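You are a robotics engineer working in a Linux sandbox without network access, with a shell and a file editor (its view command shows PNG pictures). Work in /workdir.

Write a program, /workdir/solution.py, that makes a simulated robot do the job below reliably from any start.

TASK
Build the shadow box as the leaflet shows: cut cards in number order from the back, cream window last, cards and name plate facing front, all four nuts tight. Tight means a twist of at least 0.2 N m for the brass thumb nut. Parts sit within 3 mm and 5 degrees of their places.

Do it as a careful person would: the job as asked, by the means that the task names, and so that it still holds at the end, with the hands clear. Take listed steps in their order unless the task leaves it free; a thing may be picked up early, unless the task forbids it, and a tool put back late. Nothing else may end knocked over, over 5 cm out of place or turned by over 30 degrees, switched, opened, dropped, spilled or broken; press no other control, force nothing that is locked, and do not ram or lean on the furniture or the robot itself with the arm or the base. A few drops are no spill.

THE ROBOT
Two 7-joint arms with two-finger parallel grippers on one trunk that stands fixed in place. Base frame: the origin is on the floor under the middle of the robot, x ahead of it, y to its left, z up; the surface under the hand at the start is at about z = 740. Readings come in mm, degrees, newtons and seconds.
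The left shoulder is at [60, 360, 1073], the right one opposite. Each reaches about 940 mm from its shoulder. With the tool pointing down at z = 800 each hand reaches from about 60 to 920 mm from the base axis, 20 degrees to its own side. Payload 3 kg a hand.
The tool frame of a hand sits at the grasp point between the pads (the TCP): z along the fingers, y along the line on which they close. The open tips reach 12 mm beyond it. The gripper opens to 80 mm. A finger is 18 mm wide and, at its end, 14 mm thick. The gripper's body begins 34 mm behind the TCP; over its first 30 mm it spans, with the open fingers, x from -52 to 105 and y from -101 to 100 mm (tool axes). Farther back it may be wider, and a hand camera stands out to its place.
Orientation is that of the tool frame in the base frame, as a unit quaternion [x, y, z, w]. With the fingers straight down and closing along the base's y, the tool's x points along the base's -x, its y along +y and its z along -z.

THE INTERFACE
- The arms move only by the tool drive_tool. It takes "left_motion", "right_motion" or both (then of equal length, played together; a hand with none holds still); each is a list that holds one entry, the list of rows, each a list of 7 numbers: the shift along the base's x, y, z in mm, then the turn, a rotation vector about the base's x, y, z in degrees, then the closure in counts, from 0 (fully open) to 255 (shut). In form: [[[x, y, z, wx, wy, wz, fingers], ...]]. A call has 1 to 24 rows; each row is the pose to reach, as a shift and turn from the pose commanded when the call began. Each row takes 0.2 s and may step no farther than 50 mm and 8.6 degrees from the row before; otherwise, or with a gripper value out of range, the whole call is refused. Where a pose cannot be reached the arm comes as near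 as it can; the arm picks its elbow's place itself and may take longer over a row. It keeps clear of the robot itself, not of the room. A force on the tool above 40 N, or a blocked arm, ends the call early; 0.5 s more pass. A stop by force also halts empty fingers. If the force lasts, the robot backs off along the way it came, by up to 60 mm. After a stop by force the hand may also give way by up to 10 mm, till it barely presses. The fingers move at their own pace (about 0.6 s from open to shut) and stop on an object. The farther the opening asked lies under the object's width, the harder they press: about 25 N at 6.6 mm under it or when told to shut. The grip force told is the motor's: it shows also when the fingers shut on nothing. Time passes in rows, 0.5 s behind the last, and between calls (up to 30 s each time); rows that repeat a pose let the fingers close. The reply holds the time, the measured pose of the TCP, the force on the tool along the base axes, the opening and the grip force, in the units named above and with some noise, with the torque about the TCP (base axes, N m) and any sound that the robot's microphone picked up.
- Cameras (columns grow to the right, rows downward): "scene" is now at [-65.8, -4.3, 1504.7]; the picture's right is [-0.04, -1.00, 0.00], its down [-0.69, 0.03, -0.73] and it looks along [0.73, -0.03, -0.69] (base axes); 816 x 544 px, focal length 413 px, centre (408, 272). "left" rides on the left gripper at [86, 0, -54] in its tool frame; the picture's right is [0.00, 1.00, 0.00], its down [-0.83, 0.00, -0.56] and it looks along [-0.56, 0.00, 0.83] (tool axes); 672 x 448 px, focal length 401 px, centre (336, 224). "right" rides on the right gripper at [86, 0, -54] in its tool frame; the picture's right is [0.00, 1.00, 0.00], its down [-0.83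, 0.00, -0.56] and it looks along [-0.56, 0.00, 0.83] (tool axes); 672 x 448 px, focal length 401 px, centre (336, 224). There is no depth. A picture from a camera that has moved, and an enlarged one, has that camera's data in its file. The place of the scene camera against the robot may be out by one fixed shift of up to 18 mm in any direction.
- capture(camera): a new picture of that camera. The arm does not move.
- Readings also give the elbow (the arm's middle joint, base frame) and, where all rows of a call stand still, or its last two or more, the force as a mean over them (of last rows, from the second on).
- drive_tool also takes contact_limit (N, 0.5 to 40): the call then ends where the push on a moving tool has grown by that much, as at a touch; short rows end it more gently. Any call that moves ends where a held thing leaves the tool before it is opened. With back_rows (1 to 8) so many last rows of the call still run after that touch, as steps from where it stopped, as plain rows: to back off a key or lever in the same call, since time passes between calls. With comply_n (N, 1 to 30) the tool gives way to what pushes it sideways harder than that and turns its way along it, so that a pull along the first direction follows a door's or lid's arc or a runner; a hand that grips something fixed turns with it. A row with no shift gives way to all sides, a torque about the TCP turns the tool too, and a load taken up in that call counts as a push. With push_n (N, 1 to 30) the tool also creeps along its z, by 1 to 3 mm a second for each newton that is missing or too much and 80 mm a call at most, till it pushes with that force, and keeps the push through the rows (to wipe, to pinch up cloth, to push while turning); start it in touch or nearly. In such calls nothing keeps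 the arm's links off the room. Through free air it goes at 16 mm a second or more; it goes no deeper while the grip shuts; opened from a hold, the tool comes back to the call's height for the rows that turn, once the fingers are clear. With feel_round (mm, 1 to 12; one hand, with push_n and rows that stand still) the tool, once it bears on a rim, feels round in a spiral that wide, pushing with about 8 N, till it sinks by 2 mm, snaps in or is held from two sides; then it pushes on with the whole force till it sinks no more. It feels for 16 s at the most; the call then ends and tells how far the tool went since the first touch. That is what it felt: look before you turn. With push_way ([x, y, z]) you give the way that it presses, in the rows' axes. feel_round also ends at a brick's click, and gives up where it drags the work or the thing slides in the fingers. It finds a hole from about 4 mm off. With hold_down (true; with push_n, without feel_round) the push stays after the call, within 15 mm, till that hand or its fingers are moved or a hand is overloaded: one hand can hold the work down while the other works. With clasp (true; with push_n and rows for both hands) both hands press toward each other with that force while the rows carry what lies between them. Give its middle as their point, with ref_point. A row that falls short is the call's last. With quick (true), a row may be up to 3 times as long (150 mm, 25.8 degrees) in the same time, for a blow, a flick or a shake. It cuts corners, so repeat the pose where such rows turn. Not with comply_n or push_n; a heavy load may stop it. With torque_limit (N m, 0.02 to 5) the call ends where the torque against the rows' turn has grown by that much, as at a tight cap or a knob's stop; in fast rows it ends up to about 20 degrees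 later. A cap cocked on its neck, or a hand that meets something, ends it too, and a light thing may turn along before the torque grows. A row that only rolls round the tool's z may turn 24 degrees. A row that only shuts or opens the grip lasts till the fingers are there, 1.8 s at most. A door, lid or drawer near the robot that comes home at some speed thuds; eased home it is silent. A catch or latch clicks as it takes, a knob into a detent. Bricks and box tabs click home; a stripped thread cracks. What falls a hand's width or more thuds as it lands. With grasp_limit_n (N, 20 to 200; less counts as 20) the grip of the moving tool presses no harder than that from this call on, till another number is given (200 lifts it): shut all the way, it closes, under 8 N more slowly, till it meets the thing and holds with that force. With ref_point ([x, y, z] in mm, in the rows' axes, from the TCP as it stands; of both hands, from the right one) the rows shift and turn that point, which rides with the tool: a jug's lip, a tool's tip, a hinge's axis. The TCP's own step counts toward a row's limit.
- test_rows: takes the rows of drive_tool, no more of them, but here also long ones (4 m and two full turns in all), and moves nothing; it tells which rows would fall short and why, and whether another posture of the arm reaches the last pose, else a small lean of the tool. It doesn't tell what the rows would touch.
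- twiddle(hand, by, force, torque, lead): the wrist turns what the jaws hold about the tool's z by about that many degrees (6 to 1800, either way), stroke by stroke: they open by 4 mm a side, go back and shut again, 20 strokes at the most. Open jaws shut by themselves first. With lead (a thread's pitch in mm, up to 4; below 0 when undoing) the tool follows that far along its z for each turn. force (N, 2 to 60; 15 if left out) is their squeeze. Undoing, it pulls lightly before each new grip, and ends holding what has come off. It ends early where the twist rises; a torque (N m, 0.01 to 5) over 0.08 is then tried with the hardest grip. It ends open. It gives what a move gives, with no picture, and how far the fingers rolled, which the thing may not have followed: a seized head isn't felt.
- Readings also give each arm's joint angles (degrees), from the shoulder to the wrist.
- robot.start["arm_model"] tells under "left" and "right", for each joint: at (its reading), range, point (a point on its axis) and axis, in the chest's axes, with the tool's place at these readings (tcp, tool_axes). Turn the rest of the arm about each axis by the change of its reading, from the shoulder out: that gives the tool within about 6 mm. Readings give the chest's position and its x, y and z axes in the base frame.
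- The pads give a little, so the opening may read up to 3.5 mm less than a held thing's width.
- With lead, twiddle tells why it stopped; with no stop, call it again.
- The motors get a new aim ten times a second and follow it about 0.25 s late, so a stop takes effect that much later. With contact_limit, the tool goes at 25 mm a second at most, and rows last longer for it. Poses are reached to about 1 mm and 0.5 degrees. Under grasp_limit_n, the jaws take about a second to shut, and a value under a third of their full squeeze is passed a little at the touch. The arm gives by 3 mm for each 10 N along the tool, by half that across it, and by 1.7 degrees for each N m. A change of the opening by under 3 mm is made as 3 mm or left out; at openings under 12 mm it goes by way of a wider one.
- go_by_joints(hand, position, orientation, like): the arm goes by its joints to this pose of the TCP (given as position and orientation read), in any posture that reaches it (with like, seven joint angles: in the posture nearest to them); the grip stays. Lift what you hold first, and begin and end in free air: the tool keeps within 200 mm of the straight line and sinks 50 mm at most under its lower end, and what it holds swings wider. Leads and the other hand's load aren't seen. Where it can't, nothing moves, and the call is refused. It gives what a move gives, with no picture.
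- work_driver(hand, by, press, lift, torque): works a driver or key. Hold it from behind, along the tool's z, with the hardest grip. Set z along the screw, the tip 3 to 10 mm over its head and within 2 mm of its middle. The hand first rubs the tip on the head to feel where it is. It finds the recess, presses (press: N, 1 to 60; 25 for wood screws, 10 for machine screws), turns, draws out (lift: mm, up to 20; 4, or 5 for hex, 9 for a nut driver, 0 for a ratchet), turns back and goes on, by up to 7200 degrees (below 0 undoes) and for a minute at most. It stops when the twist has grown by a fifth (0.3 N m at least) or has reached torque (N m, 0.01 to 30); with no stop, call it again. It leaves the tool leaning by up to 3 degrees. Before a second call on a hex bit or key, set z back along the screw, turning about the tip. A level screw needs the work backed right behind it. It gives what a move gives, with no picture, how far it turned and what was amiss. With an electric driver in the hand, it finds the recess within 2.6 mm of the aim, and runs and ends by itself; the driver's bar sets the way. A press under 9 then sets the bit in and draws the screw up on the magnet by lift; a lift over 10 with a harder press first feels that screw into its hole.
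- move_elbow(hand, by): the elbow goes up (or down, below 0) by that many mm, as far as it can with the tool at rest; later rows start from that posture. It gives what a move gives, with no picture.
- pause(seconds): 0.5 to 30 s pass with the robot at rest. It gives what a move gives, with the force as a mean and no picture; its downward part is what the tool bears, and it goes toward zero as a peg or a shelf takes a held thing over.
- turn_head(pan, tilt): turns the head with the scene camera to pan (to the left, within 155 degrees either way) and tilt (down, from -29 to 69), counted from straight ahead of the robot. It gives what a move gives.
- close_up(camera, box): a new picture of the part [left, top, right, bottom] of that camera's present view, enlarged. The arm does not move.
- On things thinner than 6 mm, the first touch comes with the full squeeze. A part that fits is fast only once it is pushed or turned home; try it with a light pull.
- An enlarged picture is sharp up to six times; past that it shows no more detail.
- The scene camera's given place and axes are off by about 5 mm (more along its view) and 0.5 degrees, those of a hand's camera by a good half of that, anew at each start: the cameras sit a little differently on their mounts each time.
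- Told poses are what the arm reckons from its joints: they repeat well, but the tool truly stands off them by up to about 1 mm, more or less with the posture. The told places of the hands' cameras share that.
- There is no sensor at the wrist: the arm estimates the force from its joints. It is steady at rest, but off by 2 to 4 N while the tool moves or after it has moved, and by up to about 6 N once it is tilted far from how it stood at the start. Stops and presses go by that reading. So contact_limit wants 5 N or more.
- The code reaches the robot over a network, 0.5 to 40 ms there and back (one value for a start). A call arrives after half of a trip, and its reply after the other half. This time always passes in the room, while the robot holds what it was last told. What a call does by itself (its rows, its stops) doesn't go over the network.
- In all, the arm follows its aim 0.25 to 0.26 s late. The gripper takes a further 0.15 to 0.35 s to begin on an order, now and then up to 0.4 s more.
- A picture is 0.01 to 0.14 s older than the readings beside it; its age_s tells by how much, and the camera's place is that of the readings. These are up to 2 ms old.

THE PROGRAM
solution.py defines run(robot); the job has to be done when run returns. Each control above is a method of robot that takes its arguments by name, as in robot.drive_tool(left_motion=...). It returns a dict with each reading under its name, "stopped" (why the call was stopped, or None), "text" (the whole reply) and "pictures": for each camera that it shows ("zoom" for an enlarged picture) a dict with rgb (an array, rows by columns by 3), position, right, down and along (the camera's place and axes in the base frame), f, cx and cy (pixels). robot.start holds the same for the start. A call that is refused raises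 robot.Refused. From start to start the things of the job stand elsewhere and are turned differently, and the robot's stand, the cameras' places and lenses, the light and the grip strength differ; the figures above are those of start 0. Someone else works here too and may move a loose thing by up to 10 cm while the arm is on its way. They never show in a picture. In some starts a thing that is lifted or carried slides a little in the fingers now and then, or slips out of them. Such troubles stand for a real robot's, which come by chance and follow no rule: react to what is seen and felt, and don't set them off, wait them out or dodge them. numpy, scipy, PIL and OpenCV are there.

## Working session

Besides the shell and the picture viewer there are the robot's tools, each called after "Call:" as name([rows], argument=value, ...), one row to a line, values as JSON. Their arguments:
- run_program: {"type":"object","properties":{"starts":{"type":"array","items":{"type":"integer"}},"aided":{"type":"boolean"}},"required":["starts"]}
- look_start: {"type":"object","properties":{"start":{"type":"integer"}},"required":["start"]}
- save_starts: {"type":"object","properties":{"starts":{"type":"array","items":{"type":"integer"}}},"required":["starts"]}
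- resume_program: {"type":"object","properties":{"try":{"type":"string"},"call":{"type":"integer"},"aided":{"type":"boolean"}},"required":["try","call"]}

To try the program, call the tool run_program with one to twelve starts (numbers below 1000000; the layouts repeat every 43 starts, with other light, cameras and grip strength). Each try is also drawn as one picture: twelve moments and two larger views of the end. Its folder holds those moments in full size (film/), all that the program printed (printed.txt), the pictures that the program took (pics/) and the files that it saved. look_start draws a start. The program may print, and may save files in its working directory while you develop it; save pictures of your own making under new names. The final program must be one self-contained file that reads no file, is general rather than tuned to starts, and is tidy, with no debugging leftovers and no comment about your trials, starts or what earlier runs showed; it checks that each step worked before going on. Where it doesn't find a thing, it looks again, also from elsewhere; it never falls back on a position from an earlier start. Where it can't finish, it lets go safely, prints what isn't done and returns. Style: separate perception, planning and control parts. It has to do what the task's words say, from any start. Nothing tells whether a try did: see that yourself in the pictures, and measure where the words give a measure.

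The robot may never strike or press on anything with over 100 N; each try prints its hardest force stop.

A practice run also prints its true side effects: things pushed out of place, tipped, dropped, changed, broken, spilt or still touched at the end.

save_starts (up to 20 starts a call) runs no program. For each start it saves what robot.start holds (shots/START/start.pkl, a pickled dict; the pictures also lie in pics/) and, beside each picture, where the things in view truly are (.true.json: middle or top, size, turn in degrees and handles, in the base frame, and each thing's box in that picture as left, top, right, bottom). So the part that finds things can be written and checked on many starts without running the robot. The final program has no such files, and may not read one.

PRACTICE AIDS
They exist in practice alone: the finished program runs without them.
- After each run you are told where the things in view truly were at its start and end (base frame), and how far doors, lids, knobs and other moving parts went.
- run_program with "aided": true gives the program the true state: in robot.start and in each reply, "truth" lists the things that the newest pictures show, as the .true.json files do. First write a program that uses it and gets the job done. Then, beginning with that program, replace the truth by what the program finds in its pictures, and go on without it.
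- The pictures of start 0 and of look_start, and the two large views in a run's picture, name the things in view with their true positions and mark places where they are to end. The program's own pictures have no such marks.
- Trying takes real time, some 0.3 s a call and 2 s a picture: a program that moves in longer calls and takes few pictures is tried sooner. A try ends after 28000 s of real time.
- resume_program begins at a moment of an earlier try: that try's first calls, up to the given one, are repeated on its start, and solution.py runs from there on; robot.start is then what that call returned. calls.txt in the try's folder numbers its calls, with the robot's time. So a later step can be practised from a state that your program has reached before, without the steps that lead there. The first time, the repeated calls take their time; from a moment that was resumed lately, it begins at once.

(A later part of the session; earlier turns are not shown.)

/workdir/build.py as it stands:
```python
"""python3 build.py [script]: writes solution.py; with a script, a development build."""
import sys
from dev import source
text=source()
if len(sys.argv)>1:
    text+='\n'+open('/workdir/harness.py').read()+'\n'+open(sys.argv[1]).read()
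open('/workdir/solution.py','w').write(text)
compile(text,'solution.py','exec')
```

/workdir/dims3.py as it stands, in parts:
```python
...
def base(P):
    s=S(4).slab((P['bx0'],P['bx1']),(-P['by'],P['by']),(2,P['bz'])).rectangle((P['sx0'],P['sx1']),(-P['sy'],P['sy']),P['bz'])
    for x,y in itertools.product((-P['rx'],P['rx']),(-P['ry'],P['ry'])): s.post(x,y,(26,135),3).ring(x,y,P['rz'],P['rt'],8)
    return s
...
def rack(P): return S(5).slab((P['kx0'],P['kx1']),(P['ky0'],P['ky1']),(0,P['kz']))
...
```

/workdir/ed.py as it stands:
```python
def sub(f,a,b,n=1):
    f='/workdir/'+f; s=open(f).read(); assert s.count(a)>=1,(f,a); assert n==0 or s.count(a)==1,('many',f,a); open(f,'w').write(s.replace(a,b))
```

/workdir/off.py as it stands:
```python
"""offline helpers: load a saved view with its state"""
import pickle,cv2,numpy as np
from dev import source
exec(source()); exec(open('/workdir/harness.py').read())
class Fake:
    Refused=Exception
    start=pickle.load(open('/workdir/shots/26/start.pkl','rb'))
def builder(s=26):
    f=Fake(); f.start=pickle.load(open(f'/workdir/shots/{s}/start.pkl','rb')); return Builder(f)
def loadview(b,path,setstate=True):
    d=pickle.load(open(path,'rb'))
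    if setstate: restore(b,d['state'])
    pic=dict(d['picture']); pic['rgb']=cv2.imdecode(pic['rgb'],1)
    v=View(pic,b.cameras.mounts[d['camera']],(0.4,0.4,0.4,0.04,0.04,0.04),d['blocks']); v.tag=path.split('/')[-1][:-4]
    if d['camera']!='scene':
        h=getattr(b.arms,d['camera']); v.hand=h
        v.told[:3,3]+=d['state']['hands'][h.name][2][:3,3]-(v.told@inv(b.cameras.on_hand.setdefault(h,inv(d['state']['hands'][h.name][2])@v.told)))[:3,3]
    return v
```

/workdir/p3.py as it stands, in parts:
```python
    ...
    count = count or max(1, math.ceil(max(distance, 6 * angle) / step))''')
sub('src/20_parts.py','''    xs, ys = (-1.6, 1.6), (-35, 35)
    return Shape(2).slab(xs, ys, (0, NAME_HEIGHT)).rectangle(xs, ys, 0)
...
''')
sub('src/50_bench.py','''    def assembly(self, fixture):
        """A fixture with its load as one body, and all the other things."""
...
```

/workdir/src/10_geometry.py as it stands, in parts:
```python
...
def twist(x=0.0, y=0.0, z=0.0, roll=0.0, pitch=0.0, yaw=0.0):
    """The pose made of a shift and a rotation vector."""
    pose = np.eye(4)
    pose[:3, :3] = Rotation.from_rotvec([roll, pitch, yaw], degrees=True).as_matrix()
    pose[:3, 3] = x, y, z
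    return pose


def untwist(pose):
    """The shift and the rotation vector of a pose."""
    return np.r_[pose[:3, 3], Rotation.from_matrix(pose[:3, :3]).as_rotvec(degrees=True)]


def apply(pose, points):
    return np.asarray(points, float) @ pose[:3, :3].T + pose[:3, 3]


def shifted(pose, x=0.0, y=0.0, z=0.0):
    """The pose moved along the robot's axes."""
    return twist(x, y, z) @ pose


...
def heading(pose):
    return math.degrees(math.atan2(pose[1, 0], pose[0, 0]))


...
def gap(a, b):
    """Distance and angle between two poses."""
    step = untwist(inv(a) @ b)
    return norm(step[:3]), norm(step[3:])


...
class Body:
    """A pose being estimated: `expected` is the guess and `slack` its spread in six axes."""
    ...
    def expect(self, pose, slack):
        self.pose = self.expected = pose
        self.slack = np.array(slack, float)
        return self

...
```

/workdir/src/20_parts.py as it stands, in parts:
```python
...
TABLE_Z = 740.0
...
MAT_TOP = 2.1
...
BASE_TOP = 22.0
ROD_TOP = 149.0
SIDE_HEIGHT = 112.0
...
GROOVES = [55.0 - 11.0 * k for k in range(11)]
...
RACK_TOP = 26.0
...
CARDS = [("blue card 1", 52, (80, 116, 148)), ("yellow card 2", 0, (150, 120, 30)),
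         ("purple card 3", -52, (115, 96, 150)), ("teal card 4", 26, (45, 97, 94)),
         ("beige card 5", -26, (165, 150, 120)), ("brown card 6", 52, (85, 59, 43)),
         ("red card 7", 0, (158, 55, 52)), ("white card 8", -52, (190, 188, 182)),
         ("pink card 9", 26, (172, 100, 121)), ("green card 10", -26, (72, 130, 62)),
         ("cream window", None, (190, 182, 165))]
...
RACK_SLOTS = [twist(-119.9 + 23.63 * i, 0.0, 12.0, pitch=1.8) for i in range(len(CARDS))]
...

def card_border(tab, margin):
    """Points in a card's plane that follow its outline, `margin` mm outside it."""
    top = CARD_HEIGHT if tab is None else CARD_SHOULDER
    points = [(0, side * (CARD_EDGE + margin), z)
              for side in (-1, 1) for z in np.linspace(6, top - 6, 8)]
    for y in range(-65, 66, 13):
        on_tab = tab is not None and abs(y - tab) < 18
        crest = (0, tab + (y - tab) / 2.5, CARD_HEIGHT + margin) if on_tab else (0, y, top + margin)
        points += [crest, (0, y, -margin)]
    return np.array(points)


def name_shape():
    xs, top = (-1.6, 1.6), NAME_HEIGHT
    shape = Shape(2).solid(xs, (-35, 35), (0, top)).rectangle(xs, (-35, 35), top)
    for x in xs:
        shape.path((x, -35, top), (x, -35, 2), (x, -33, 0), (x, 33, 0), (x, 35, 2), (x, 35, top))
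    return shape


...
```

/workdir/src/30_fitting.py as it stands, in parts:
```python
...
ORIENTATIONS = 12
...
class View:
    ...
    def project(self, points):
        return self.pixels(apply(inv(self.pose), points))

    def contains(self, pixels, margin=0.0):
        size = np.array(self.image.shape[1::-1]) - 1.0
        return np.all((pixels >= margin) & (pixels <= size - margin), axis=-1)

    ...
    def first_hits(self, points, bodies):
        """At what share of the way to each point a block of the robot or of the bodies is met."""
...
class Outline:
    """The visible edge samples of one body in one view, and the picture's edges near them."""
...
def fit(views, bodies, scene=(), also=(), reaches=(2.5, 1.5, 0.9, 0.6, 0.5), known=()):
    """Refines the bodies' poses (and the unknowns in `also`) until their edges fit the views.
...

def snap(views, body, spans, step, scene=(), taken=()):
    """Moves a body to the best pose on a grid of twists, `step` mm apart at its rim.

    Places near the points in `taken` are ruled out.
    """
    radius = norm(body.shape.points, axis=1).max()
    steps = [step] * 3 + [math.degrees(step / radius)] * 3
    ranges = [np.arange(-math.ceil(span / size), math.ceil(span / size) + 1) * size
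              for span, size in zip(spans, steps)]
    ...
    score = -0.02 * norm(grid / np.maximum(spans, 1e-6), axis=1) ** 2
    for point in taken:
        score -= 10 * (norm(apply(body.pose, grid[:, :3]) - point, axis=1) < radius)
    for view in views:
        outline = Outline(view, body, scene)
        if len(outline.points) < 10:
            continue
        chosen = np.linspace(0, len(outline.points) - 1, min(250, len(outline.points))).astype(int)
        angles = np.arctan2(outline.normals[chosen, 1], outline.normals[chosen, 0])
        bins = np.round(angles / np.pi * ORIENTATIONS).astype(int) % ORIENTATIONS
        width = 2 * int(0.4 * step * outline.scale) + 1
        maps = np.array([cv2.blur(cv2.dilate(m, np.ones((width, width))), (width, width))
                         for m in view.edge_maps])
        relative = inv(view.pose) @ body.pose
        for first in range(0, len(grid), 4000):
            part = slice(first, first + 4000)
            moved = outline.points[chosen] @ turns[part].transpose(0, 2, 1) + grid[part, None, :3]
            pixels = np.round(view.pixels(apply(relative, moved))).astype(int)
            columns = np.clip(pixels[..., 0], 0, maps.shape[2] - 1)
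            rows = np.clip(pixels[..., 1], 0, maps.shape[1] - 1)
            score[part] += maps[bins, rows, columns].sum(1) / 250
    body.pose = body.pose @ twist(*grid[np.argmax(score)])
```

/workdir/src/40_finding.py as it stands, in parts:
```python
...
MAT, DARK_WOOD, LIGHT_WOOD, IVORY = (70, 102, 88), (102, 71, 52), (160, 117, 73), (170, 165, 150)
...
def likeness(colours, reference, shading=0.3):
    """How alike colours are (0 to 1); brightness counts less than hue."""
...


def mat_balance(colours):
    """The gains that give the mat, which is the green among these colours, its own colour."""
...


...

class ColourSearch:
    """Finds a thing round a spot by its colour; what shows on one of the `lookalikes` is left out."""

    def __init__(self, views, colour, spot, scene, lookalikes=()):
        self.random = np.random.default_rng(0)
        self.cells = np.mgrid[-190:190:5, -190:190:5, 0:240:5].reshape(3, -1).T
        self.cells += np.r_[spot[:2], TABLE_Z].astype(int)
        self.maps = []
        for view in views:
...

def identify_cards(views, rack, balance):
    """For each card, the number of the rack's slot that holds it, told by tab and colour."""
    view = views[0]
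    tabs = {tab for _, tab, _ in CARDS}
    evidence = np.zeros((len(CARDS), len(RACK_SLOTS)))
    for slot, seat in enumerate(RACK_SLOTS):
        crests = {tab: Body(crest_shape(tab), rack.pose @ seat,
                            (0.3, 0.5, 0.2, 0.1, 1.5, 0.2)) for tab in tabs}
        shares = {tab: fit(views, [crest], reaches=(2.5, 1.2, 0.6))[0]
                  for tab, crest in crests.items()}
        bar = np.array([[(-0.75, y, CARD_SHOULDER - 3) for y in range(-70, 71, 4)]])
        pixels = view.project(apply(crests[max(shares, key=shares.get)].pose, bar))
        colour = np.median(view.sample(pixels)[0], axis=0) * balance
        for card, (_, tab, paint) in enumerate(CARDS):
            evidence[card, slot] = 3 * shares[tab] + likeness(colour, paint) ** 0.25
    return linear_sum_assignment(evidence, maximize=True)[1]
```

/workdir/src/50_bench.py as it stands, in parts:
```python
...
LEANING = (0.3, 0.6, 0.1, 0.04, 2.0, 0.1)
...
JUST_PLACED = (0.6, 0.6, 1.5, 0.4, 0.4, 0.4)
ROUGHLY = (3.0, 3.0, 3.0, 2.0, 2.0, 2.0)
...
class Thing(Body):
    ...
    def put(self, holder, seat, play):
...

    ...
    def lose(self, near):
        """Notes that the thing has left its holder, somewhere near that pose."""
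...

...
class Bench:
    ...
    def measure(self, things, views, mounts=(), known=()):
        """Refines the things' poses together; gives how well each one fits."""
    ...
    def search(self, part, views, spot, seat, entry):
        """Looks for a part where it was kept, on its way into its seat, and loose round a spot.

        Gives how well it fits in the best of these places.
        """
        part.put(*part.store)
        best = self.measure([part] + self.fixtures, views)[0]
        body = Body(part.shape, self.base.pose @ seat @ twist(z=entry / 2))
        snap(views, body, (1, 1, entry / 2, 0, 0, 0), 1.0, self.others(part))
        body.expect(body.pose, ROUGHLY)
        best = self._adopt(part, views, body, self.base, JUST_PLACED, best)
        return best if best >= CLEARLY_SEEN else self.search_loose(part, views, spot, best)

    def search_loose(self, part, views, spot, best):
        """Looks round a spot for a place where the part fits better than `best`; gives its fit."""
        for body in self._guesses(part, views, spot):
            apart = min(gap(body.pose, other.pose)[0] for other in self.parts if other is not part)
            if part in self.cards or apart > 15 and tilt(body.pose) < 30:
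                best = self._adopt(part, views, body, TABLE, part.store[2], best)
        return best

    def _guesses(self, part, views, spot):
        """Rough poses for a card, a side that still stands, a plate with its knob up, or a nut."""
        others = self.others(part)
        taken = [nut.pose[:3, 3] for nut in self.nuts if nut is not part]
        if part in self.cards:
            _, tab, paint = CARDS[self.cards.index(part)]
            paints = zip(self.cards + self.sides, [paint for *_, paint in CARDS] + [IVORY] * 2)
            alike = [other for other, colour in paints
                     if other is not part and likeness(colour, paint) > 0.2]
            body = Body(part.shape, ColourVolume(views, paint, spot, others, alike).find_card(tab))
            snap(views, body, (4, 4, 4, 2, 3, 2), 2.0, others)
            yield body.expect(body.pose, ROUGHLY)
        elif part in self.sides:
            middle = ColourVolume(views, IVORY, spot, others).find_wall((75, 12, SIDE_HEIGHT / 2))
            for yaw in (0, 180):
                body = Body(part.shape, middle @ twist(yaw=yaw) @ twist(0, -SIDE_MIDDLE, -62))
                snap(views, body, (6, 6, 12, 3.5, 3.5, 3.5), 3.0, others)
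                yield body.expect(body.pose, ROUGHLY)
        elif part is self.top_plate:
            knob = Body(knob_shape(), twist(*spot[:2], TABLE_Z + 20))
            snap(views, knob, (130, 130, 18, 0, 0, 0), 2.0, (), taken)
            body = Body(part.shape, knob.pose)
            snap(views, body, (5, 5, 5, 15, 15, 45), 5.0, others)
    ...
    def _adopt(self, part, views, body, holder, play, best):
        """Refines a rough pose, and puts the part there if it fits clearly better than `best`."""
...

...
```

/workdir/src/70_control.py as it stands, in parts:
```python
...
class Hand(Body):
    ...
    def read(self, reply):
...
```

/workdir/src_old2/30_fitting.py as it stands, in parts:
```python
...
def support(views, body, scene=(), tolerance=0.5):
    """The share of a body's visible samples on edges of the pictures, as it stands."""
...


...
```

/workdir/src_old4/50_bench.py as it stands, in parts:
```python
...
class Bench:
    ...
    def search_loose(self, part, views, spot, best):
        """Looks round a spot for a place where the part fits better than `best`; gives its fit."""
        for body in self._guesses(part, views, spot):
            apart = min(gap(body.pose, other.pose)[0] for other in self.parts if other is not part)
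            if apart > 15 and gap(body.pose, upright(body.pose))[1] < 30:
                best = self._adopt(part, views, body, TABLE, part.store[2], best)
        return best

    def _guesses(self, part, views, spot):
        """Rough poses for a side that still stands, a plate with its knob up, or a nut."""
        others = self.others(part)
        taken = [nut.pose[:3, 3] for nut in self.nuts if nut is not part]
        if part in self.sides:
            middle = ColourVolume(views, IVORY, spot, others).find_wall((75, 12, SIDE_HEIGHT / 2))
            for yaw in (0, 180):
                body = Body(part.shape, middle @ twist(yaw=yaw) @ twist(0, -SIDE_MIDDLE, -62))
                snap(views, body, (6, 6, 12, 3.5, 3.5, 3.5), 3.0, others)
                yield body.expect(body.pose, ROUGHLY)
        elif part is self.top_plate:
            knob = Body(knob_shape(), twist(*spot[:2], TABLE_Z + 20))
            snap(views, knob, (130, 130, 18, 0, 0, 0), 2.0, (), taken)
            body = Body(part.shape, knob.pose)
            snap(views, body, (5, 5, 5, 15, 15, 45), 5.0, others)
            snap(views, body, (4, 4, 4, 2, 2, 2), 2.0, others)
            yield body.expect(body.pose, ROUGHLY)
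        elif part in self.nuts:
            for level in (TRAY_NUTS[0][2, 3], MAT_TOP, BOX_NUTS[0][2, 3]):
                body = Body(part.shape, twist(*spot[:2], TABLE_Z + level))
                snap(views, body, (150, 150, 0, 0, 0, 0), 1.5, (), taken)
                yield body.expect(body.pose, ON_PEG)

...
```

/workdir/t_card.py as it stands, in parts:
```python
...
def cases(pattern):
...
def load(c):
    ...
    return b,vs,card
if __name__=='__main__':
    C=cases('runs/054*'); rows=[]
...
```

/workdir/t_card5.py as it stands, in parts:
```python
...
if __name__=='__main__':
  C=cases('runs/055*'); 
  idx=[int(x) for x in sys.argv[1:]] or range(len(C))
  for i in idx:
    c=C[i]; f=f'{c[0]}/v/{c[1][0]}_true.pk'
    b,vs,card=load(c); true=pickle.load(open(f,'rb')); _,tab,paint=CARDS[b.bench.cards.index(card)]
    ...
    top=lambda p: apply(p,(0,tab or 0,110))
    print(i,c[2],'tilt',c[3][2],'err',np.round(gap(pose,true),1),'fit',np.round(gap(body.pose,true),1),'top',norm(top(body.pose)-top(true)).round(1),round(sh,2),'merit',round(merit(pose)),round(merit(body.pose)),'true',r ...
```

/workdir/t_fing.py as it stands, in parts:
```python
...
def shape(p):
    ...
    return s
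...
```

```bash
cd /workdir; cat > ed1.py <<'EOF'
from ed import sub
s=open('src/40_finding.py').read()
a=s.index('class ColourSearch:'); b=s.index('def identify_cards')
s=s[:a]+'''def colour_map(view, colour, shading):
    """How much each pixel looks like a colour (0 to 1)."""
    return np.minimum(likeness(view.image * mat_balance(view.image), colour, shading) / 0.75, 1)


def breed(merit, places, turns, spreads):
    """The pose with most merit, bred from the given ones by ever smaller random changes."""
    random = np.random.default_rng(0)
    for spread in spreads:
        parents = np.repeat(np.argsort(-merit(places, turns, spread))[:200], 25)
        noise = random.normal(0, spread, (2, len(parents), 3))
        noise[:, ::25] = 0
        places = places[parents] + noise[0]
        turns = turns[parents] * Rotation.from_rotvec(noise[1], degrees=True)
    return twist(*places[0], *turns[0].as_rotvec(degrees=True))


def find_wall(views, colour, spot, scene, half_size):
    """The middle of a standing slab near a spot, with the colour in it but not before its faces."""
    cell, size, corner = 5.0, (76, 76, 40), np.array([spot[0] - 190, spot[1] - 190, TABLE_Z])
    cells = corner + cell * np.indices(size).reshape(3, -1).T
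    votes, witnesses = 0.0, 0
    for view in views:
        pixels = view.project(cells)
        seen = view.contains(pixels) & (view.first_hits(cells, scene) >= 1)
        columns, rows = np.round(pixels.T).astype(int) * seen
        votes += seen * (colour_map(view, colour, 0.6)[rows, columns] - 0.8)
        witnesses += seen
    votes -= 0.4 * np.maximum(3 - witnesses, 0)
    votes[cells[:, 2] == TABLE_Z] = votes.min()
    inside = np.array(list(itertools.product(
        *[np.linspace(-half, half, max(2, round(half / 9))) for half in half_size])))
    points = np.vstack([inside * (0.95, 0.6, 0.9), inside * (0.95, 2.2, 0.9)])

    def merit(places, turns, _):
        index = (places[:, None] + points @ turns.inv().as_matrix() - corner) / cell
        met = map_coordinates(votes.reshape(size), np.moveaxis(index, -1, 0), order=1,
                              mode="nearest")
        return met @ np.repeat([1.0, -0.5], len(inside))

    random = np.random.default_rng(0)
    places = random.choice(cells[votes >= np.quantile(votes, 0.97)], 20000)
    angles = random.uniform(-1, 1, places.shape) * (180, 15, 15)
    return breed(merit, places, Rotation.from_euler("zyx", angles, degrees=True),
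                 np.geomspace(10, 1, 10))


class CardFinder:
    """Finds a card by the edges near its colour that no other thing accounts for."""

    PIVOT = np.array([0.0, 0.0, 70.0])

    def __init__(self, views, shape, colour, scene):
        self.points, self.tangents = shape.points[::7] - self.PIVOT, shape.tangents[::7]
        self.layers = []
        for view in views:
            weight = 0.2 + cv2.dilate(cv2.blur(colour_map(view, colour, 0.45), (2, 2)),
                                      np.ones((5, 5)))
            for body in scene:
                outline = Outline(view, body, scene)
                along = outline.normals[:, ::-1] * (1, -1) * outline.scale * body.shape.spacing / 2
                dashes = np.stack([outline.pixels - along, outline.pixels + along], axis=1)
                cv2.polylines(weight, dashes.round().astype(np.int32), False, 0.1, 3)
            self.layers.append((view, view.edge_maps * weight, view.depths(scene)))

    def merit(self, places, turns, spread):
        """For each pose, how much of the card's outline lies within `spread` mm of such edges."""
        points, tangents = [v @ turns.inv().as_matrix() for v in (self.points, self.tangents)]
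        points, total = points + places[:, None], 0.0
        for view, maps, depths in self.layers:
            local = apply(inv(view.pose), points)
            pixels = view.pixels(local)
            along = view.project(points + tangents) - pixels
            bins = orientation_bins(along[..., ::-1] * (1, -1))
            seen = view.contains(pixels)
            columns, rows = np.moveaxis(np.round(pixels).astype(int), -1, 0) * seen
            seen &= local[..., 2] < depths[rows, columns] + 2
            maps = widened(maps, 0.65 * spread * view.focal / np.median(norm(local[:, 0], axis=1)))
            total += (seen * (maps[bins, rows, columns] - 0.1)).sum(axis=1)
        return total

    def find(self, spot, base):
        """The best pose that stands near a spot or in the box's grooves, and its merit."""
        random, count = np.random.default_rng(0), 60000
        levels = [MAT_TOP, RACK_SLOTS[0][2, 3], RACK_TOP - 6] + 3 * [RACK_TOP]
        feet = np.c_[spot[:2] + random.uniform(-70, 70, (count, 2)),
                     TABLE_Z + random.choice(levels, count)]
        angles = np.c_[random.normal(0, 1, count), random.uniform(-42, 42, count),
                       random.normal(0, 4, count)]
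        in_box = list(itertools.product(GROOVES, [0], np.arange(BASE_TOP, ROD_TOP, 2)))
        feet[:len(in_box)], angles[:len(in_box)] = apply(base, in_box), (0, 0, heading(base))
        turns = Rotation.from_euler("xyz", angles, degrees=True)
        pose = breed(self.merit, feet + turns.apply(self.PIVOT), turns, np.geomspace(4, 0.4, 14))
        merit, = self.merit(pose[None, :3, 3], Rotation.from_matrix(pose[None, :3, :3]), 1.0)
        return pose @ twist(*-self.PIVOT), merit


'''+s[b:]
open('src/40_finding.py','w').write(s)
sub('src/30_fitting.py','''def snap(views,''','''def orientation_bins(normals):
    angles = np.arctan2(normals[..., 1], normals[..., 0])
    return np.round(angles / np.pi * ORIENTATIONS).astype(int) % ORIENTATIONS


def widened(edge_maps, pixels):
    """Edge maps that also reward a miss of so many pixels."""
    size = (2 * int(pixels) + 1,) * 2
    return np.array([cv2.blur(cv2.dilate(layer, np.ones(size)), size) for layer in edge_maps])


def snap(views,''')
sub('src/30_fitting.py','''        angles = np.arctan2(outline.normals[chosen, 1], outline.normals[chosen, 0])
        bins = np.round(angles / np.pi * ORIENTATIONS).astype(int) % ORIENTATIONS
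        width = 2 * int(0.4 * step * outline.scale) + 1
        maps = np.array([cv2.blur(cv2.dilate(m, np.ones((width, width))), (width, width))
                         for m in view.edge_maps])
''','''        bins = orientation_bins(outline.normals[chosen])
        maps = widened(view.edge_maps, 0.4 * step * outline.scale)
''')
s=open('src/20_parts.py').read()
a=s.index('def card_border'); b=s.index('def name_shape')
open('src/20_parts.py','w').write(s[:a]+s[b:])
EOF
python3 ed1.py
cat > t_card6.py <<'EOF'
from t_card import *
if __name__=='__main__':
  C=cases('runs/055*'); 
  idx=[int(x) for x in sys.argv[1:]] or range(len(C))
  for i in idx:
    c=C[i]; f=f'{c[0]}/v/{c[1][0]}_true.pk'
    b,vs,card=load(c); true=pickle.load(open(f,'rb')); _,tab,paint=CARDS[b.bench.cards.index(card)]
    others=b.bench.others(card); t=time.time()
    cs=CardFinder(vs,card.shape,paint,others); t1=time.time()-t
    pose,m=cs.find(card.pose[:3,3],b.bench.base.pose); t2=time.time()-t
    def merit(p): p=p@twist(*cs.PIVOT); return cs.merit(p[None,:3,3],Rotation.from_matrix(p[None,:3,:3]),1.0)[0]
    body=Body(card.shape,pose,ROUGHLY); sh,=fit(vs,[body],others)
    top=lambda p: apply(p,(0,tab or 0,110))
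    print(i,c[2],'tilt',c[3][2],'err',np.round(gap(pose,true),1),'fit',np.round(gap(body.pose,true),1),'top',norm(top(body.pose)-top(true)).round(1),round(sh,2),'merit',round(m),round(merit(body.pose)),'true',round(merit(true)),round(support(vs,Body(card.shape,true),others),2),'spot',(true-card.pose)[:2,3].round(),f'{t1:.1f} {t2:.1f}',flush=True)
EOF
export OMP_NUM_THREADS=1; (python3 t_card6.py $(seq 0 16) > /tmp/a.txt 2>&1 & python3 t_card6.py $(seq 17 33) > /tmp/b.txt 2>&1; wait); cat /tmp/a.txt /tmp/b.txt
```

```text
0 blue tilt 3 err [1.2 1.1] fit [0.6 0.1] top 0.5 0.93 merit 117 111 true 110 0.8 spot [-1. -0.] 0.9 5.6
1 yellow tilt 17 err [2.4 0.6] fit [2.9 0.7] top 2.6 0.8 merit 81 74 true 90 0.46 spot [ 2. -6.] 0.9 5.2
2 purple tilt 17 err [0.4 0.6] fit [0.4 0.4] top 0.8 0.86 merit 104 99 true 96 0.83 spot [ -1. -33.] 0.9 5.4
3 teal tilt 13 err [1.1 0.7] fit [0.8 0.2] top 0.7 0.9 merit 101 100 true 100 0.87 spot [5. 3.] 0.8 5.2
4 beige tilt 17 err [69.1 13.6] fit [69.9 13.3] top 94.6 0.89 merit 98 88 true 82 0.77 spot [  1. -29.] 0.8 5.3
5 brown tilt 29 err [3.8 2.6] fit [3.3 2.5] top 2.4 0.78 merit 96 89 true 86 0.83 spot [ 2. -4.] 0.8 5.0
6 brown tilt 47 err [0.9 1.4] fit [0.1 0.5] top 1.0 0.9 merit 116 104 true 107 0.89 spot [-22.   2.] 0.8 4.9
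7 red tilt 7 err [10.1 10.6] fit [8.7 9.1] top 8.8 0.89 merit 157 148 true 40 0.35 spot [ -5. -15.] 0.8 5.1
8 red tilt 31 err [45.8 49.7] fit [45.2 48.9] top 45.0 0.87 merit 188 186 true -5 0.3 spot [29. -2.] 0.8 5.1
9 yellow tilt 17 err [1.5 0.4] fit [0.4 0.1] top 0.5 0.94 merit 86 82 true 81 0.93 spot [  1. -16.] 0.9 5.0
10 purple tilt 16 err [1.9 1.5] fit [1.2 1. ] top 0.9 0.93 merit 92 79 true 66 0.9 spot [ -0. -22.] 0.8 5.1
11 teal tilt 14 err [2.1 1.1] fit [2.9 1.6] top 1.8 0.73 merit 82 76 true 81 0.92 spot [  0. -21.] 0.8 5.2
12 beige tilt 17 err [1.7 0.5] fit [0.3 0.1] top 0.3 0.93 merit 128 120 true 124 0.89 spot [ -1. -18.] 0.8 5.0
13 brown tilt 2 err [3.2 2.1] fit [0.5 0. ] top 0.6 0.93 merit 112 112 true 111 0.92 spot [ -0. -40.] 0.8 5.0
14 red tilt 31 err [0.6 0.5] fit [0.2 0.2] top 0.5 0.93 merit 142 137 true 133 0.9 spot [-1. -1.] 0.8 4.9
15 red tilt 73 err [ 1.3 11.6] fit [0.7 6.1] top 11.8 0.54 merit 88 115 true 189 0.89 spot [-83.  11.] 0.8 5.2
16 white tilt 0 err [0.8 0.3] fit [0.8 0.6] top 0.2 0.97 merit 118 109 true 110 0.96 spot [-0.  0.] 0.8 5.2
17 green tilt 90 err [  4.8 108.9] fit [  4.1 109. ] top 180.7 0.42 merit 73 63 true 128 0.94 spot [ -2. -12.] 0.9 5.6
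18 cream tilt 0 err [4.6 1.2] fit [2.7 0.1] top 2.7 0.91 merit 171 167 true 135 0.97 spot [  3. -26.] 0.8 5.3
19 cream tilt 90 err [ 3.2 41.4] fit [ 2.9 42.2] top 79.2 0.43 merit 62 57 true 202 0.87 spot [4. 0.] 0.8 5.5
20 yellow tilt 17 err [1.7 0.8] fit [0.4 0.1] top 0.4 0.97 merit 85 82 true 83 0.94 spot [  2. -12.] 0.9 5.3
21 purple tilt 6 err [7.2 7.8] fit [7.4 7.8] top 9.0 0.94 merit 85 80 true 15 0.43 spot [ -6. -36.] 0.8 5.1
22 teal tilt 16 err [0.9 0.4] fit [0.3 0.1] top 0.5 0.9 merit 89 87 true 87 0.91 spot [ -1. -22.] 0.8 5.0
23 beige tilt 17 err [65.5 17.2] fit [66.3 17.4] top 99.4 0.6 merit 81 72 true 84 0.95 spot [  1. -29.] 0.8 4.9
24 brown tilt 16 err [5.9 2.8] fit [4.7 2.1] top 1.3 0.78 merit 105 100 true 89 0.9 spot [ 2. -8.] 0.9 5.2
25 red tilt 29 err [1.1 0.5] fit [0.4 0.1] top 0.3 0.88 merit 157 153 true 147 0.88 spot [  2. -25.] 0.8 4.9
26 red tilt 38 err [1.5 0.5] fit [0.3 0.3] top 0.5 0.93 merit 158 140 true 133 0.9 spot [-17.   1.] 0.8 5.1
27 red tilt 73 err [ 2.4 13.7] fit [ 1.3 14.7] top 26.6 0.54 merit 114 104 true 193 0.96 spot [-75.  -4.] 0.8 5.0
28 yellow tilt 17 err [1.5 0.4] fit [0.2 0. ] top 0.1 0.94 merit 75 73 true 72 0.93 spot [  1. -11.] 0.8 5.2
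29 teal tilt 17 err [0.7 0.6] fit [0.4 0.1] top 0.5 0.92 merit 91 87 true 89 0.9 spot [  2. -14.] 0.8 5.1
30 brown tilt 16 err [8.2 4.5] fit [7.6 4.3] top 3.0 0.69 merit 99 97 true 94 0.79 spot [ -0. -10.] 0.8 5.1
31 white tilt 27 err [1.  0.5] fit [0.3 0. ] top 0.2 0.91 merit 184 173 true 176 0.9 spot [  3. -20.] 0.8 5.0
32 white tilt 42 err [0.5 0.2] fit [0.3 0.1] top 0.2 0.96 merit 173 168 true 169 0.96 spot [-24.  -2.] 0.8 5.2
33 pink tilt 37 err [1. 1.] fit [0.4 0.1] top 0.5 0.92 merit 134 130 true 131 0.87 spot [-3.  0.] 0.8 5.1
```

```bash
cd /workdir; export OMP_NUM_THREADS=1; sed -i 's/False, 0.1, 3)/False, 0.05, 5)/' src/40_finding.py; (python3 t_card6.py 0 1 4 5 9 11 12 13 16 > /tmp/a.txt 2>&1 & python3 t_card6.py 18 20 23 24 28 30 31 32 > /tmp/b.txt 2>&1; wait); cat /tmp/a.txt /tmp/b.txt
```

```text
0 blue tilt 3 err [2.  1.4] fit [0.9 0.3] top 0.6 0.96 merit 110 108 true 104 0.8 spot [-1. -0.] 0.9 6.0
1 yellow tilt 17 err [3.5 1.1] fit [2.9 0.7] top 2.6 0.8 merit 74 69 true 80 0.46 spot [ 2. -6.] 1.0 5.9
4 beige tilt 17 err [68.5 14.1] fit [69.9 13.3] top 94.6 0.89 merit 84 75 true 70 0.77 spot [  1. -29.] 0.9 5.5
5 brown tilt 29 err [8.8 2. ] fit [9.8 1.3] top 9.8 0.74 merit 90 79 true 72 0.83 spot [ 2. -4.] 0.8 5.1
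9 yellow tilt 17 err [1.5 0.9] fit [0.4 0.1] top 0.5 0.94 merit 73 70 true 70 0.93 spot [  1. -16.] 0.9 5.8
11 teal tilt 14 err [1.4 0.6] fit [0.4 0.1] top 0.6 0.96 merit 69 67 true 68 0.92 spot [  0. -21.] 0.9 5.4
12 beige tilt 17 err [1.7 0.3] fit [0.3 0.1] top 0.3 0.92 merit 116 110 true 112 0.89 spot [ -1. -18.] 0.9 5.4
13 brown tilt 2 err [4.1 2.5] fit [0.4 0.1] top 0.6 0.93 merit 97 94 true 94 0.92 spot [ -0. -40.] 0.9 5.6
16 white tilt 0 err [1.2 0.3] fit [0.8 0.6] top 0.2 0.97 merit 109 98 true 102 0.96 spot [-0.  0.] 0.8 5.3
18 cream tilt 0 err [4.9 1.7] fit [2.7 0.1] top 2.7 0.91 merit 158 148 true 122 0.97 spot [  3. -26.] 0.9 6.1
20 yellow tilt 17 err [1.2 0.4] fit [0.4 0.1] top 0.4 0.97 merit 73 69 true 69 0.94 spot [  2. -12.] 0.9 5.9
23 beige tilt 17 err [64.8 17.9] fit [65.  18.2] top 99.3 0.61 merit 75 71 true 69 0.95 spot [  1. -29.] 0.9 5.5
24 brown tilt 16 err [5.8 2.2] fit [6.4 3. ] top 1.5 0.77 merit 95 92 true 79 0.9 spot [ 2. -8.] 0.8 5.3
28 yellow tilt 17 err [2.6 0.5] fit [0.2 0. ] top 0.1 0.94 merit 63 58 true 58 0.93 spot [  1. -11.] 0.9 5.6
30 brown tilt 16 err [8.4 5. ] fit [7.5 4.3] top 3.0 0.68 merit 95 92 true 88 0.79 spot [ -0. -10.] 0.9 5.5
31 white tilt 27 err [0.9 0.4] fit [0.3 0. ] top 0.2 0.91 merit 162 158 true 156 0.9 spot [  3. -20.] 0.9 5.4
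32 white tilt 42 err [0.5 0.4] fit [0.3 0.1] top 0.2 0.96 merit 161 157 true 158 0.96 spot [-24.  -2.] 0.9 5.6
```

```bash
cd /workdir; cat > t_x.py <<'EOF'
from t_card import *
C=cases('runs/055*')
for i in (4,23):
    c=C[i]; b,vs,card=load(c); _,tab,paint=CARDS[b.bench.cards.index(card)]; true=pickle.load(open(f'{c[0]}/v/{c[1][0]}_true.pk','rb'))
    others=b.bench.others(card); R=inv(b.bench.rack.pose)
    pose,m=CardFinder(vs,card.shape,paint,others).find(card.pose[:3,3],b.bench.base.pose); print(untwist(R@pose),m,'true',untwist(R@true))
    cards=[x for x in b.bench.load(b.bench.rack)]; before=[x.pose for x in cards]
    sh=b.bench.measure(cards,vs)
    for x,p,s in zip(cards,before,sh): print(x.name,untwist(R@p),untwist(R@x.pose),round(s,2))
    pose,m=CardFinder(vs,card.shape,paint,others).find(card.pose[:3,3],b.bench.base.pose); print(untwist(R@pose),m)
EOF
python3 t_x.py
```

```text
[18.98 -0.4  25.14 -0.78 -2.7  -0.37] 84.4314737580241 true [-48.69  10.29  26.55  -0.02 -16.74   0.28]
brown card 6 [45.5   0.15 12.    0.    2.   -0.08] [45.05  0.07 11.99  0.02  2.44 -0.03] 0.95
red card 7 [-121.67   -0.35   11.91   -0.01    1.88   -0.05] [-119.69   -0.02   12.12    0.04   -3.25    0.06] 0.96
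white card 8 [-26.06   0.02  12.11  -0.02   2.47  -0.04] [-26.16   0.03  11.98  -0.01   2.51  -0.03] 0.95
pink card 9 [93.05 -0.06 11.97 -0.01  2.42 -0.05] [92.51  0.02 12.   -0.02  2.13 -0.05] 0.93
green card 10 [-72.97   0.04  11.93  -0.     1.98   0.02] [-72.68  -0.    11.79   0.01  -3.1    0.04] 0.9
cream window [21.68 -0.06 12.43 -0.01  1.97 -0.04] [21.69 -0.09 12.31 -0.04 -3.12 -0.03] 0.99
[-41.2   14.04  26.09  -0.55 -19.75  -0.27] 112.56213553636559
[16.49  3.13 25.5   0.06  1.27 -0.18] 75.44573545847086 true [-47.82  11.1   26.42  -0.03 -16.67   0.19]
brown card 6 [45.39  0.3  11.93 -0.02  2.09 -0.02] [45.03  0.21 11.98 -0.01 -0.12 -0.  ] 0.93
red card 7 [-120.16    0.23   11.91   -0.01    2.34   -0.01] [-119.61    0.14   12.1     0.01    0.17    0.11] 0.99
white card 8 [-25.81  -0.41  12.08  -0.02   0.04   0.06] [-25.87  -0.04  11.87  -0.04   0.14   0.04] 0.98
pink card 9 [92.54 -0.3  11.94 -0.04  0.21 -0.17] [92.81  0.31 11.96 -0.02 -3.37  0.03] 0.97
green card 10 [-71.64  -0.03  11.9    0.03  -0.57   0.13] [-72.32   0.04  12.05  -0.    -3.23   0.14] 0.91
cream window [21.49  0.21 12.37 -0.01  1.93  0.05] [21.33 -0.03 12.2  -0.04 -0.81  0.01] 0.92
[-44.88  12.19  24.91   0.27 -17.62   0.84] 119.94519005144136
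```

```bash
cd /workdir; cat > ed1.py <<'EOF'
from ed import sub
sub('src/50_bench.py','''        part.put(*part.store)
        best = self.measure([part] + self.fixtures, views)[0]
        body = Body(part.shape, self.base.pose @ seat @ twist(z=entry / 2))
''','''        if part in self.cards:
            return self.search_card(part, views, spot)
        part.put(*part.store)
        best = self.measure([part] + self.fixtures, views)[0]
        body = Body(part.shape, self.base.pose @ seat @ twist(z=entry / 2))
''')
sub('src/50_bench.py','''    def search_loose(self''','''    def search_card(self, card, views, spot):
        """Looks for a card that stands in the box or near a spot; gives how well it fits."""
        self.measure(self.fixtures + self.load(self.rack), views)
        _, _, paint = CARDS[self.cards.index(card)]
        finder = CardFinder(views, card.shape, paint, self.others(card))
        pose, merit = finder.find(spot, self.base.pose)
        if merit < 40:
            return 0.0
        in_box = np.all(np.abs(apply(inv(self.base.pose), pose[:3, 3])[:2]) < (65, 10))
        holder, play = (self.base, JUST_PLACED) if in_box else (self.rack, LEANING)
        return self._adopt(card, views, Body(card.shape, pose, ROUGHLY), holder, play, 0.0)

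    def search_loose(self''')
sub('src/50_bench.py','if part in self.cards or apart > 15 and','if apart > 15 and')
s=open('src/50_bench.py').read()
a=s.index('        if part in self.cards:\n            _, tab, paint'); b=s.index('            for yaw in (0, 180):')
s=s[:a]+'''        if part in self.sides:
            middle = find_wall(views, IVORY, spot, others, (75, 12, SIDE_HEIGHT / 2))
'''+s[b:]
s=s.replace('Rough poses for a card, a side that still stands, a plate with its knob up, or a nut.','Rough poses for a side that still stands, a plate with its knob up, or a nut.')
open('src/50_bench.py','w').write(s)
EOF
python3 ed1.py; python3 build.py; python3 lint.py | head -1
cat > t_card7.py <<'EOF'
from t_card import *
mode=sys.argv[1]
C=cases('runs/055*')
_f=CardFinder.find
def find(self,spot,base):
    global M; r=_f(self,spot,base if mode=='real' else shifted(base,z=-500)); M=r[1]; return r
CardFinder.find=find
for i in [int(x) for x in sys.argv[2:]]:
    c=C[i]; b,vs,card=load(c); true=pickle.load(open(f'{c[0]}/v/{c[1][0]}_true.pk','rb')); _,tab,paint=CARDS[b.bench.cards.index(card)]
    spot=card.pose[:3,3]
    if mode!='real':
        inbox=[x for x in b.bench.cards if x.holder is b.bench.base]
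        if not inbox or c[3][2] in(6,7) or i==8: continue
        card.put(b.bench.rack,inv(b.bench.rack.pose)@true,LEANING); card=inbox[-1]; card.lose(twist(0,0,0))
    sh=b.bench.search_card(card,vs,spot)
    top=lambda p: apply(p,(0,tab or 0,110))
    print(i,card.name,'tilt',c[3][2],'fit',np.round(gap(card.pose,true),1),'top',norm(top(card.pose)-top(true)).round(1),'share',round(sh,2),'merit',round(M),getattr(card.holder,'name',''),flush=True)
EOF
export OMP_NUM_THREADS=1; (python3 t_card7.py real $(seq 0 33) > /tmp/a.txt 2>&1 & python3 t_card7.py absent $(seq 0 33) > /tmp/b.txt 2>&1; wait); cat /tmp/a.txt /tmp/b.txt
```

```text
undefined: set()
0 blue card 1 tilt 3 fit [0.5 0.1] top 0.4 share 0.97 merit 112 rack
1 yellow card 2 tilt 17 fit [3.5 0.3] top 3.8 share 0.84 merit 83 rack
2 purple card 3 tilt 17 fit [0.6 0.5] top 1.5 share 0.9 merit 99 rack
3 teal card 4 tilt 13 fit [0.4 0.3] top 0.5 share 0.92 merit 88 rack
4 beige card 5 tilt 17 fit [147.9  16.7] top 155.6 share 0.0 merit 112 
5 brown card 6 tilt 29 fit [9.6 1.6] top 9.7 share 0.78 merit 90 rack
6 brown card 6 tilt 47 fit [4.  2.8] top 1.9 share 0.74 merit 111 rack
7 red card 7 tilt 7 fit [149.5   5.3] top 149.9 share 0.0 merit 142 
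8 red card 7 tilt 31 fit [45.5 48.9] top 44.8 share 0.91 merit 177 rack
9 yellow card 2 tilt 17 fit [4.9 0.2] top 4.8 share 0.85 merit 79 rack
10 purple card 3 tilt 16 fit [1.9 1. ] top 1.0 share 0.89 merit 98 rack
11 teal card 4 tilt 14 fit [114.8  14.2] top 121.1 share 0.0 merit 105 
12 beige card 5 tilt 17 fit [0.7 0. ] top 0.7 share 0.92 merit 114 rack
13 brown card 6 tilt 2 fit [0.2 0. ] top 0.3 share 0.94 merit 95 rack
14 red card 7 tilt 31 fit [1.3 0.7] top 0.8 share 0.89 merit 146 rack
15 red card 7 tilt 73 fit [87.7 43.7] top 95.4 share 0.0 merit 84 
16 white card 8 tilt 0 fit [0.5 0.1] top 0.4 share 0.99 merit 113 rack
17 green card 10 tilt 90 fit [144.3  90.1] top 276.4 share 0.0 merit 40 
18 cream window tilt 0 fit [2.5 0.1] top 2.5 share 0.91 merit 158 rack
19 cream window tilt 90 fit [ 5.2 87.6] top 152.6 share 0.0 merit 61 
20 yellow card 2 tilt 17 fit [0.5 0.1] top 0.4 share 0.95 merit 83 rack
21 purple card 3 tilt 6 fit [7.8 7.7] top 8.9 share 0.96 merit 72 rack
22 teal card 4 tilt 16 fit [3.9 0.2] top 3.9 share 0.86 merit 84 rack
23 beige card 5 tilt 17 fit [0.2 0.1] top 0.2 share 0.96 merit 116 rack
24 brown card 6 tilt 16 fit [2.8 1.8] top 2.0 share 0.78 merit 79 rack
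25 red card 7 tilt 29 fit [0.5 0.1] top 0.4 share 0.89 merit 119 rack
26 red card 7 tilt 38 fit [0.7 0.4] top 0.3 share 0.94 merit 123 rack
27 red card 7 tilt 73 fit [78.6 36.2] top 86.8 share 0.0 merit 110 
28 yellow card 2 tilt 17 fit [5.2 0. ] top 5.2 share 0.82 merit 76 rack
29 teal card 4 tilt 17 fit [3.8 0.2] top 3.8 share 0.84 merit 93 rack
30 brown card 6 tilt 16 fit [145.1  16.1] top 152.4 share 0.0 merit 94 
31 white card 8 tilt 27 fit [0.7 0. ] top 0.7 share 0.93 merit 176 rack
32 white card 8 tilt 42 fit [0.2 0. ] top 0.2 share 0.97 merit 164 rack
33 pink card 9 tilt 37 fit [0.4 0. ] top 0.5 share 0.94 merit 126 rack
1 blue card 1 tilt 17 fit [982.3  17.4] top 959.4 share 0.0 merit 7 
2 yellow card 2 tilt 17 fit [1032.7   16.6] top 1049.6 share 0.0 merit -1 
3 purple card 3 tilt 13 fit [1051.    12.6] top 1033.2 share 0.0 merit 8 
4 teal card 4 tilt 17 fit [1005.3   16.7] top 982.5 share 0.0 merit 4 
5 beige card 5 tilt 29 fit [1071.4   29.6] top 1098.7 share 0.0 merit 66 
6 beige card 5 tilt 47 fit [1057.5   46.9] top 1086.8 share 0.0 merit 63 
9 blue card 1 tilt 17 fit [979.   16.9] top 956.9 share 0.0 merit 6 
10 yellow card 2 tilt 16 fit [1033.3   16.6] top 1050.4 share 0.0 merit 0 
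11 purple card 3 tilt 14 fit [1111.5   14.2] top 1090.3 share 0.0 merit 5 
12 teal card 4 tilt 17 fit [1006.2   17.7] top 1022.4 share 0.0 merit 4 
13 beige card 5 tilt 2 fit [1052.3    2.3] top 1055.2 share 0.0 merit 46 
14 brown card 6 tilt 31 fit [968.5  31.2] top 989.3 share 0.0 merit 36 
15 brown card 6 tilt 73 fit [906.3  74.1] top 898.2 share 0.0 merit 47 
16 brown card 6 tilt 0 fit [1006.8    0.2] top 1006.9 share 0.0 merit 26 
17 pink card 9 tilt 90 fit [993.4  90.1] top 989.4 share 0.0 merit 6 
18 pink card 9 tilt 0 fit [1049.8    0.5] top 1049.5 share 0.0 merit 9 
19 pink card 9 tilt 90 fit [1054.8   90.2] top 1058.6 share 0.0 merit 12 
20 blue card 1 tilt 17 fit [1042.1   17.4] top 1017.5 share 0.0 merit 2 
22 yellow card 2 tilt 16 fit [1139.1   16.8] top 1115.2 share 0.0 merit 0 
23 teal card 4 tilt 17 fit [1027.2   16.9] top 1003.5 share 0.0 merit 5 
24 beige card 5 tilt 16 fit [1092.3   16.6] top 1070.5 share 0.0 merit 60 
25 beige card 5 tilt 29 fit [986.   29.2] top 1007.7 share 0.0 merit 41 
26 beige card 5 tilt 38 fit [976.6  37.7] top 999.4 share 0.0 merit 39 
27 beige card 5 tilt 73 fit [137.4  31.3] top 135.0 share 0.66 merit 78 rack
28 blue card 1 tilt 17 fit [971.  17.] top 948.5 share 0.0 merit 4 
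29 purple card 3 tilt 17 fit [1108.7   16.9] top 1083.0 share 0.0 merit 4 
30 beige card 5 tilt 16 fit [1060.3   16.1] top 1037.1 share 0.0 merit 59 
31 red card 7 tilt 27 fit [1012.    26.2] top 1034.9 share 0.0 merit 1 
32 red card 7 tilt 42 fit [997.1  41.8] top 1020.8 share 0.0 merit 2 
33 red card 7 tilt 37 fit [1092.5   37.6] top 1030.8 share 0.0 merit 2 
```

```bash
cd /workdir; cat > ed1.py <<'EOF'
from ed import sub
sub('src/50_bench.py','''        return self._adopt(card, views, Body(card.shape, pose, ROUGHLY), holder, play, 0.0)
''','''        body = Body(card.shape, pose)
        for spans in ((9, 12, 3, 0, 5, 0), (3, 6, 1.5, 1.2, 1.2, 1.2)):
            snap(views, body, spans, 1.5, self.others(card))
        return self._adopt(card, views, body.expect(body.pose, ROUGHLY), holder, play, 0.0)
''')
EOF
python3 ed1.py
export OMP_NUM_THREADS=1; (python3 t_card7.py real $(seq 0 16) > /tmp/a.txt 2>&1 & python3 t_card7.py real $(seq 17 33) > /tmp/b.txt 2>&1; wait); cat /tmp/a.txt /tmp/b.txt
```

```text
0 blue card 1 tilt 3 fit [0.5 0.1] top 0.4 share 0.97 merit 112 rack
1 yellow card 2 tilt 17 fit [1.8 0.1] top 1.7 share 0.88 merit 83 rack
2 purple card 3 tilt 17 fit [4.3 1.8] top 4.9 share 0.84 merit 99 rack
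3 teal card 4 tilt 13 fit [0.3 0.3] top 0.5 share 0.92 merit 88 rack
4 beige card 5 tilt 17 fit [2.2 0.9] top 2.5 share 0.78 merit 112 rack
5 brown card 6 tilt 29 fit [9.6 1.6] top 9.7 share 0.78 merit 90 rack
6 brown card 6 tilt 47 fit [0.7 1. ] top 0.9 share 0.78 merit 111 rack
7 red card 7 tilt 7 fit [12.4  9.1] top 12.8 share 0.75 merit 142 rack
8 red card 7 tilt 31 fit [45.5 48.9] top 44.8 share 0.91 merit 177 rack
9 yellow card 2 tilt 17 fit [1.  0.2] top 0.8 share 0.92 merit 79 rack
10 purple card 3 tilt 16 fit [1.6 0.2] top 1.6 share 0.89 merit 98 rack
11 teal card 4 tilt 14 fit [0.6 0.1] top 0.7 share 0.97 merit 105 rack
12 beige card 5 tilt 17 fit [0.7 0. ] top 0.7 share 0.92 merit 114 rack
13 brown card 6 tilt 2 fit [1.  1.7] top 2.4 share 0.84 merit 95 rack
14 red card 7 tilt 31 fit [1.3 0.7] top 0.8 share 0.88 merit 146 rack
15 red card 7 tilt 73 fit [87.7 43.7] top 95.4 share 0.0 merit 84 
16 white card 8 tilt 0 fit [0.5 0.1] top 0.4 share 0.99 merit 113 rack
17 green card 10 tilt 90 fit [144.3  90.1] top 276.4 share 0.0 merit 40 
18 cream window tilt 0 fit [2.5 0.1] top 2.5 share 0.91 merit 158 rack
19 cream window tilt 90 fit [ 5.2 87.6] top 152.6 share 0.0 merit 61 
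20 yellow card 2 tilt 17 fit [0.5 0.1] top 0.4 share 0.95 merit 83 rack
21 purple card 3 tilt 6 fit [7.8 7.7] top 8.9 share 0.96 merit 72 rack
22 teal card 4 tilt 16 fit [0.2 0.1] top 0.4 share 0.94 merit 84 rack
23 beige card 5 tilt 17 fit [0.2 0. ] top 0.2 share 0.96 merit 116 rack
24 brown card 6 tilt 16 fit [2.  0.4] top 2.0 share 0.94 merit 79 rack
25 red card 7 tilt 29 fit [3.8 2.8] top 1.5 share 0.82 merit 119 rack
26 red card 7 tilt 38 fit [0.7 0.4] top 0.3 share 0.94 merit 123 rack
27 red card 7 tilt 73 fit [0.1 0.1] top 0.2 share 0.95 merit 110 rack
28 yellow card 2 tilt 17 fit [5.2 0. ] top 5.2 share 0.82 merit 76 rack
29 teal card 4 tilt 17 fit [0.5 0.1] top 0.6 share 0.86 merit 93 rack
30 brown card 6 tilt 16 fit [1.8 1.5] top 0.5 share 0.77 merit 94 rack
31 white card 8 tilt 27 fit [0.7 0. ] top 0.7 share 0.93 merit 176 rack
32 white card 8 tilt 42 fit [0.2 0. ] top 0.2 share 0.97 merit 164 rack
33 pink card 9 tilt 37 fit [0.4 0. ] top 0.5 share 0.94 merit 126 rack
```

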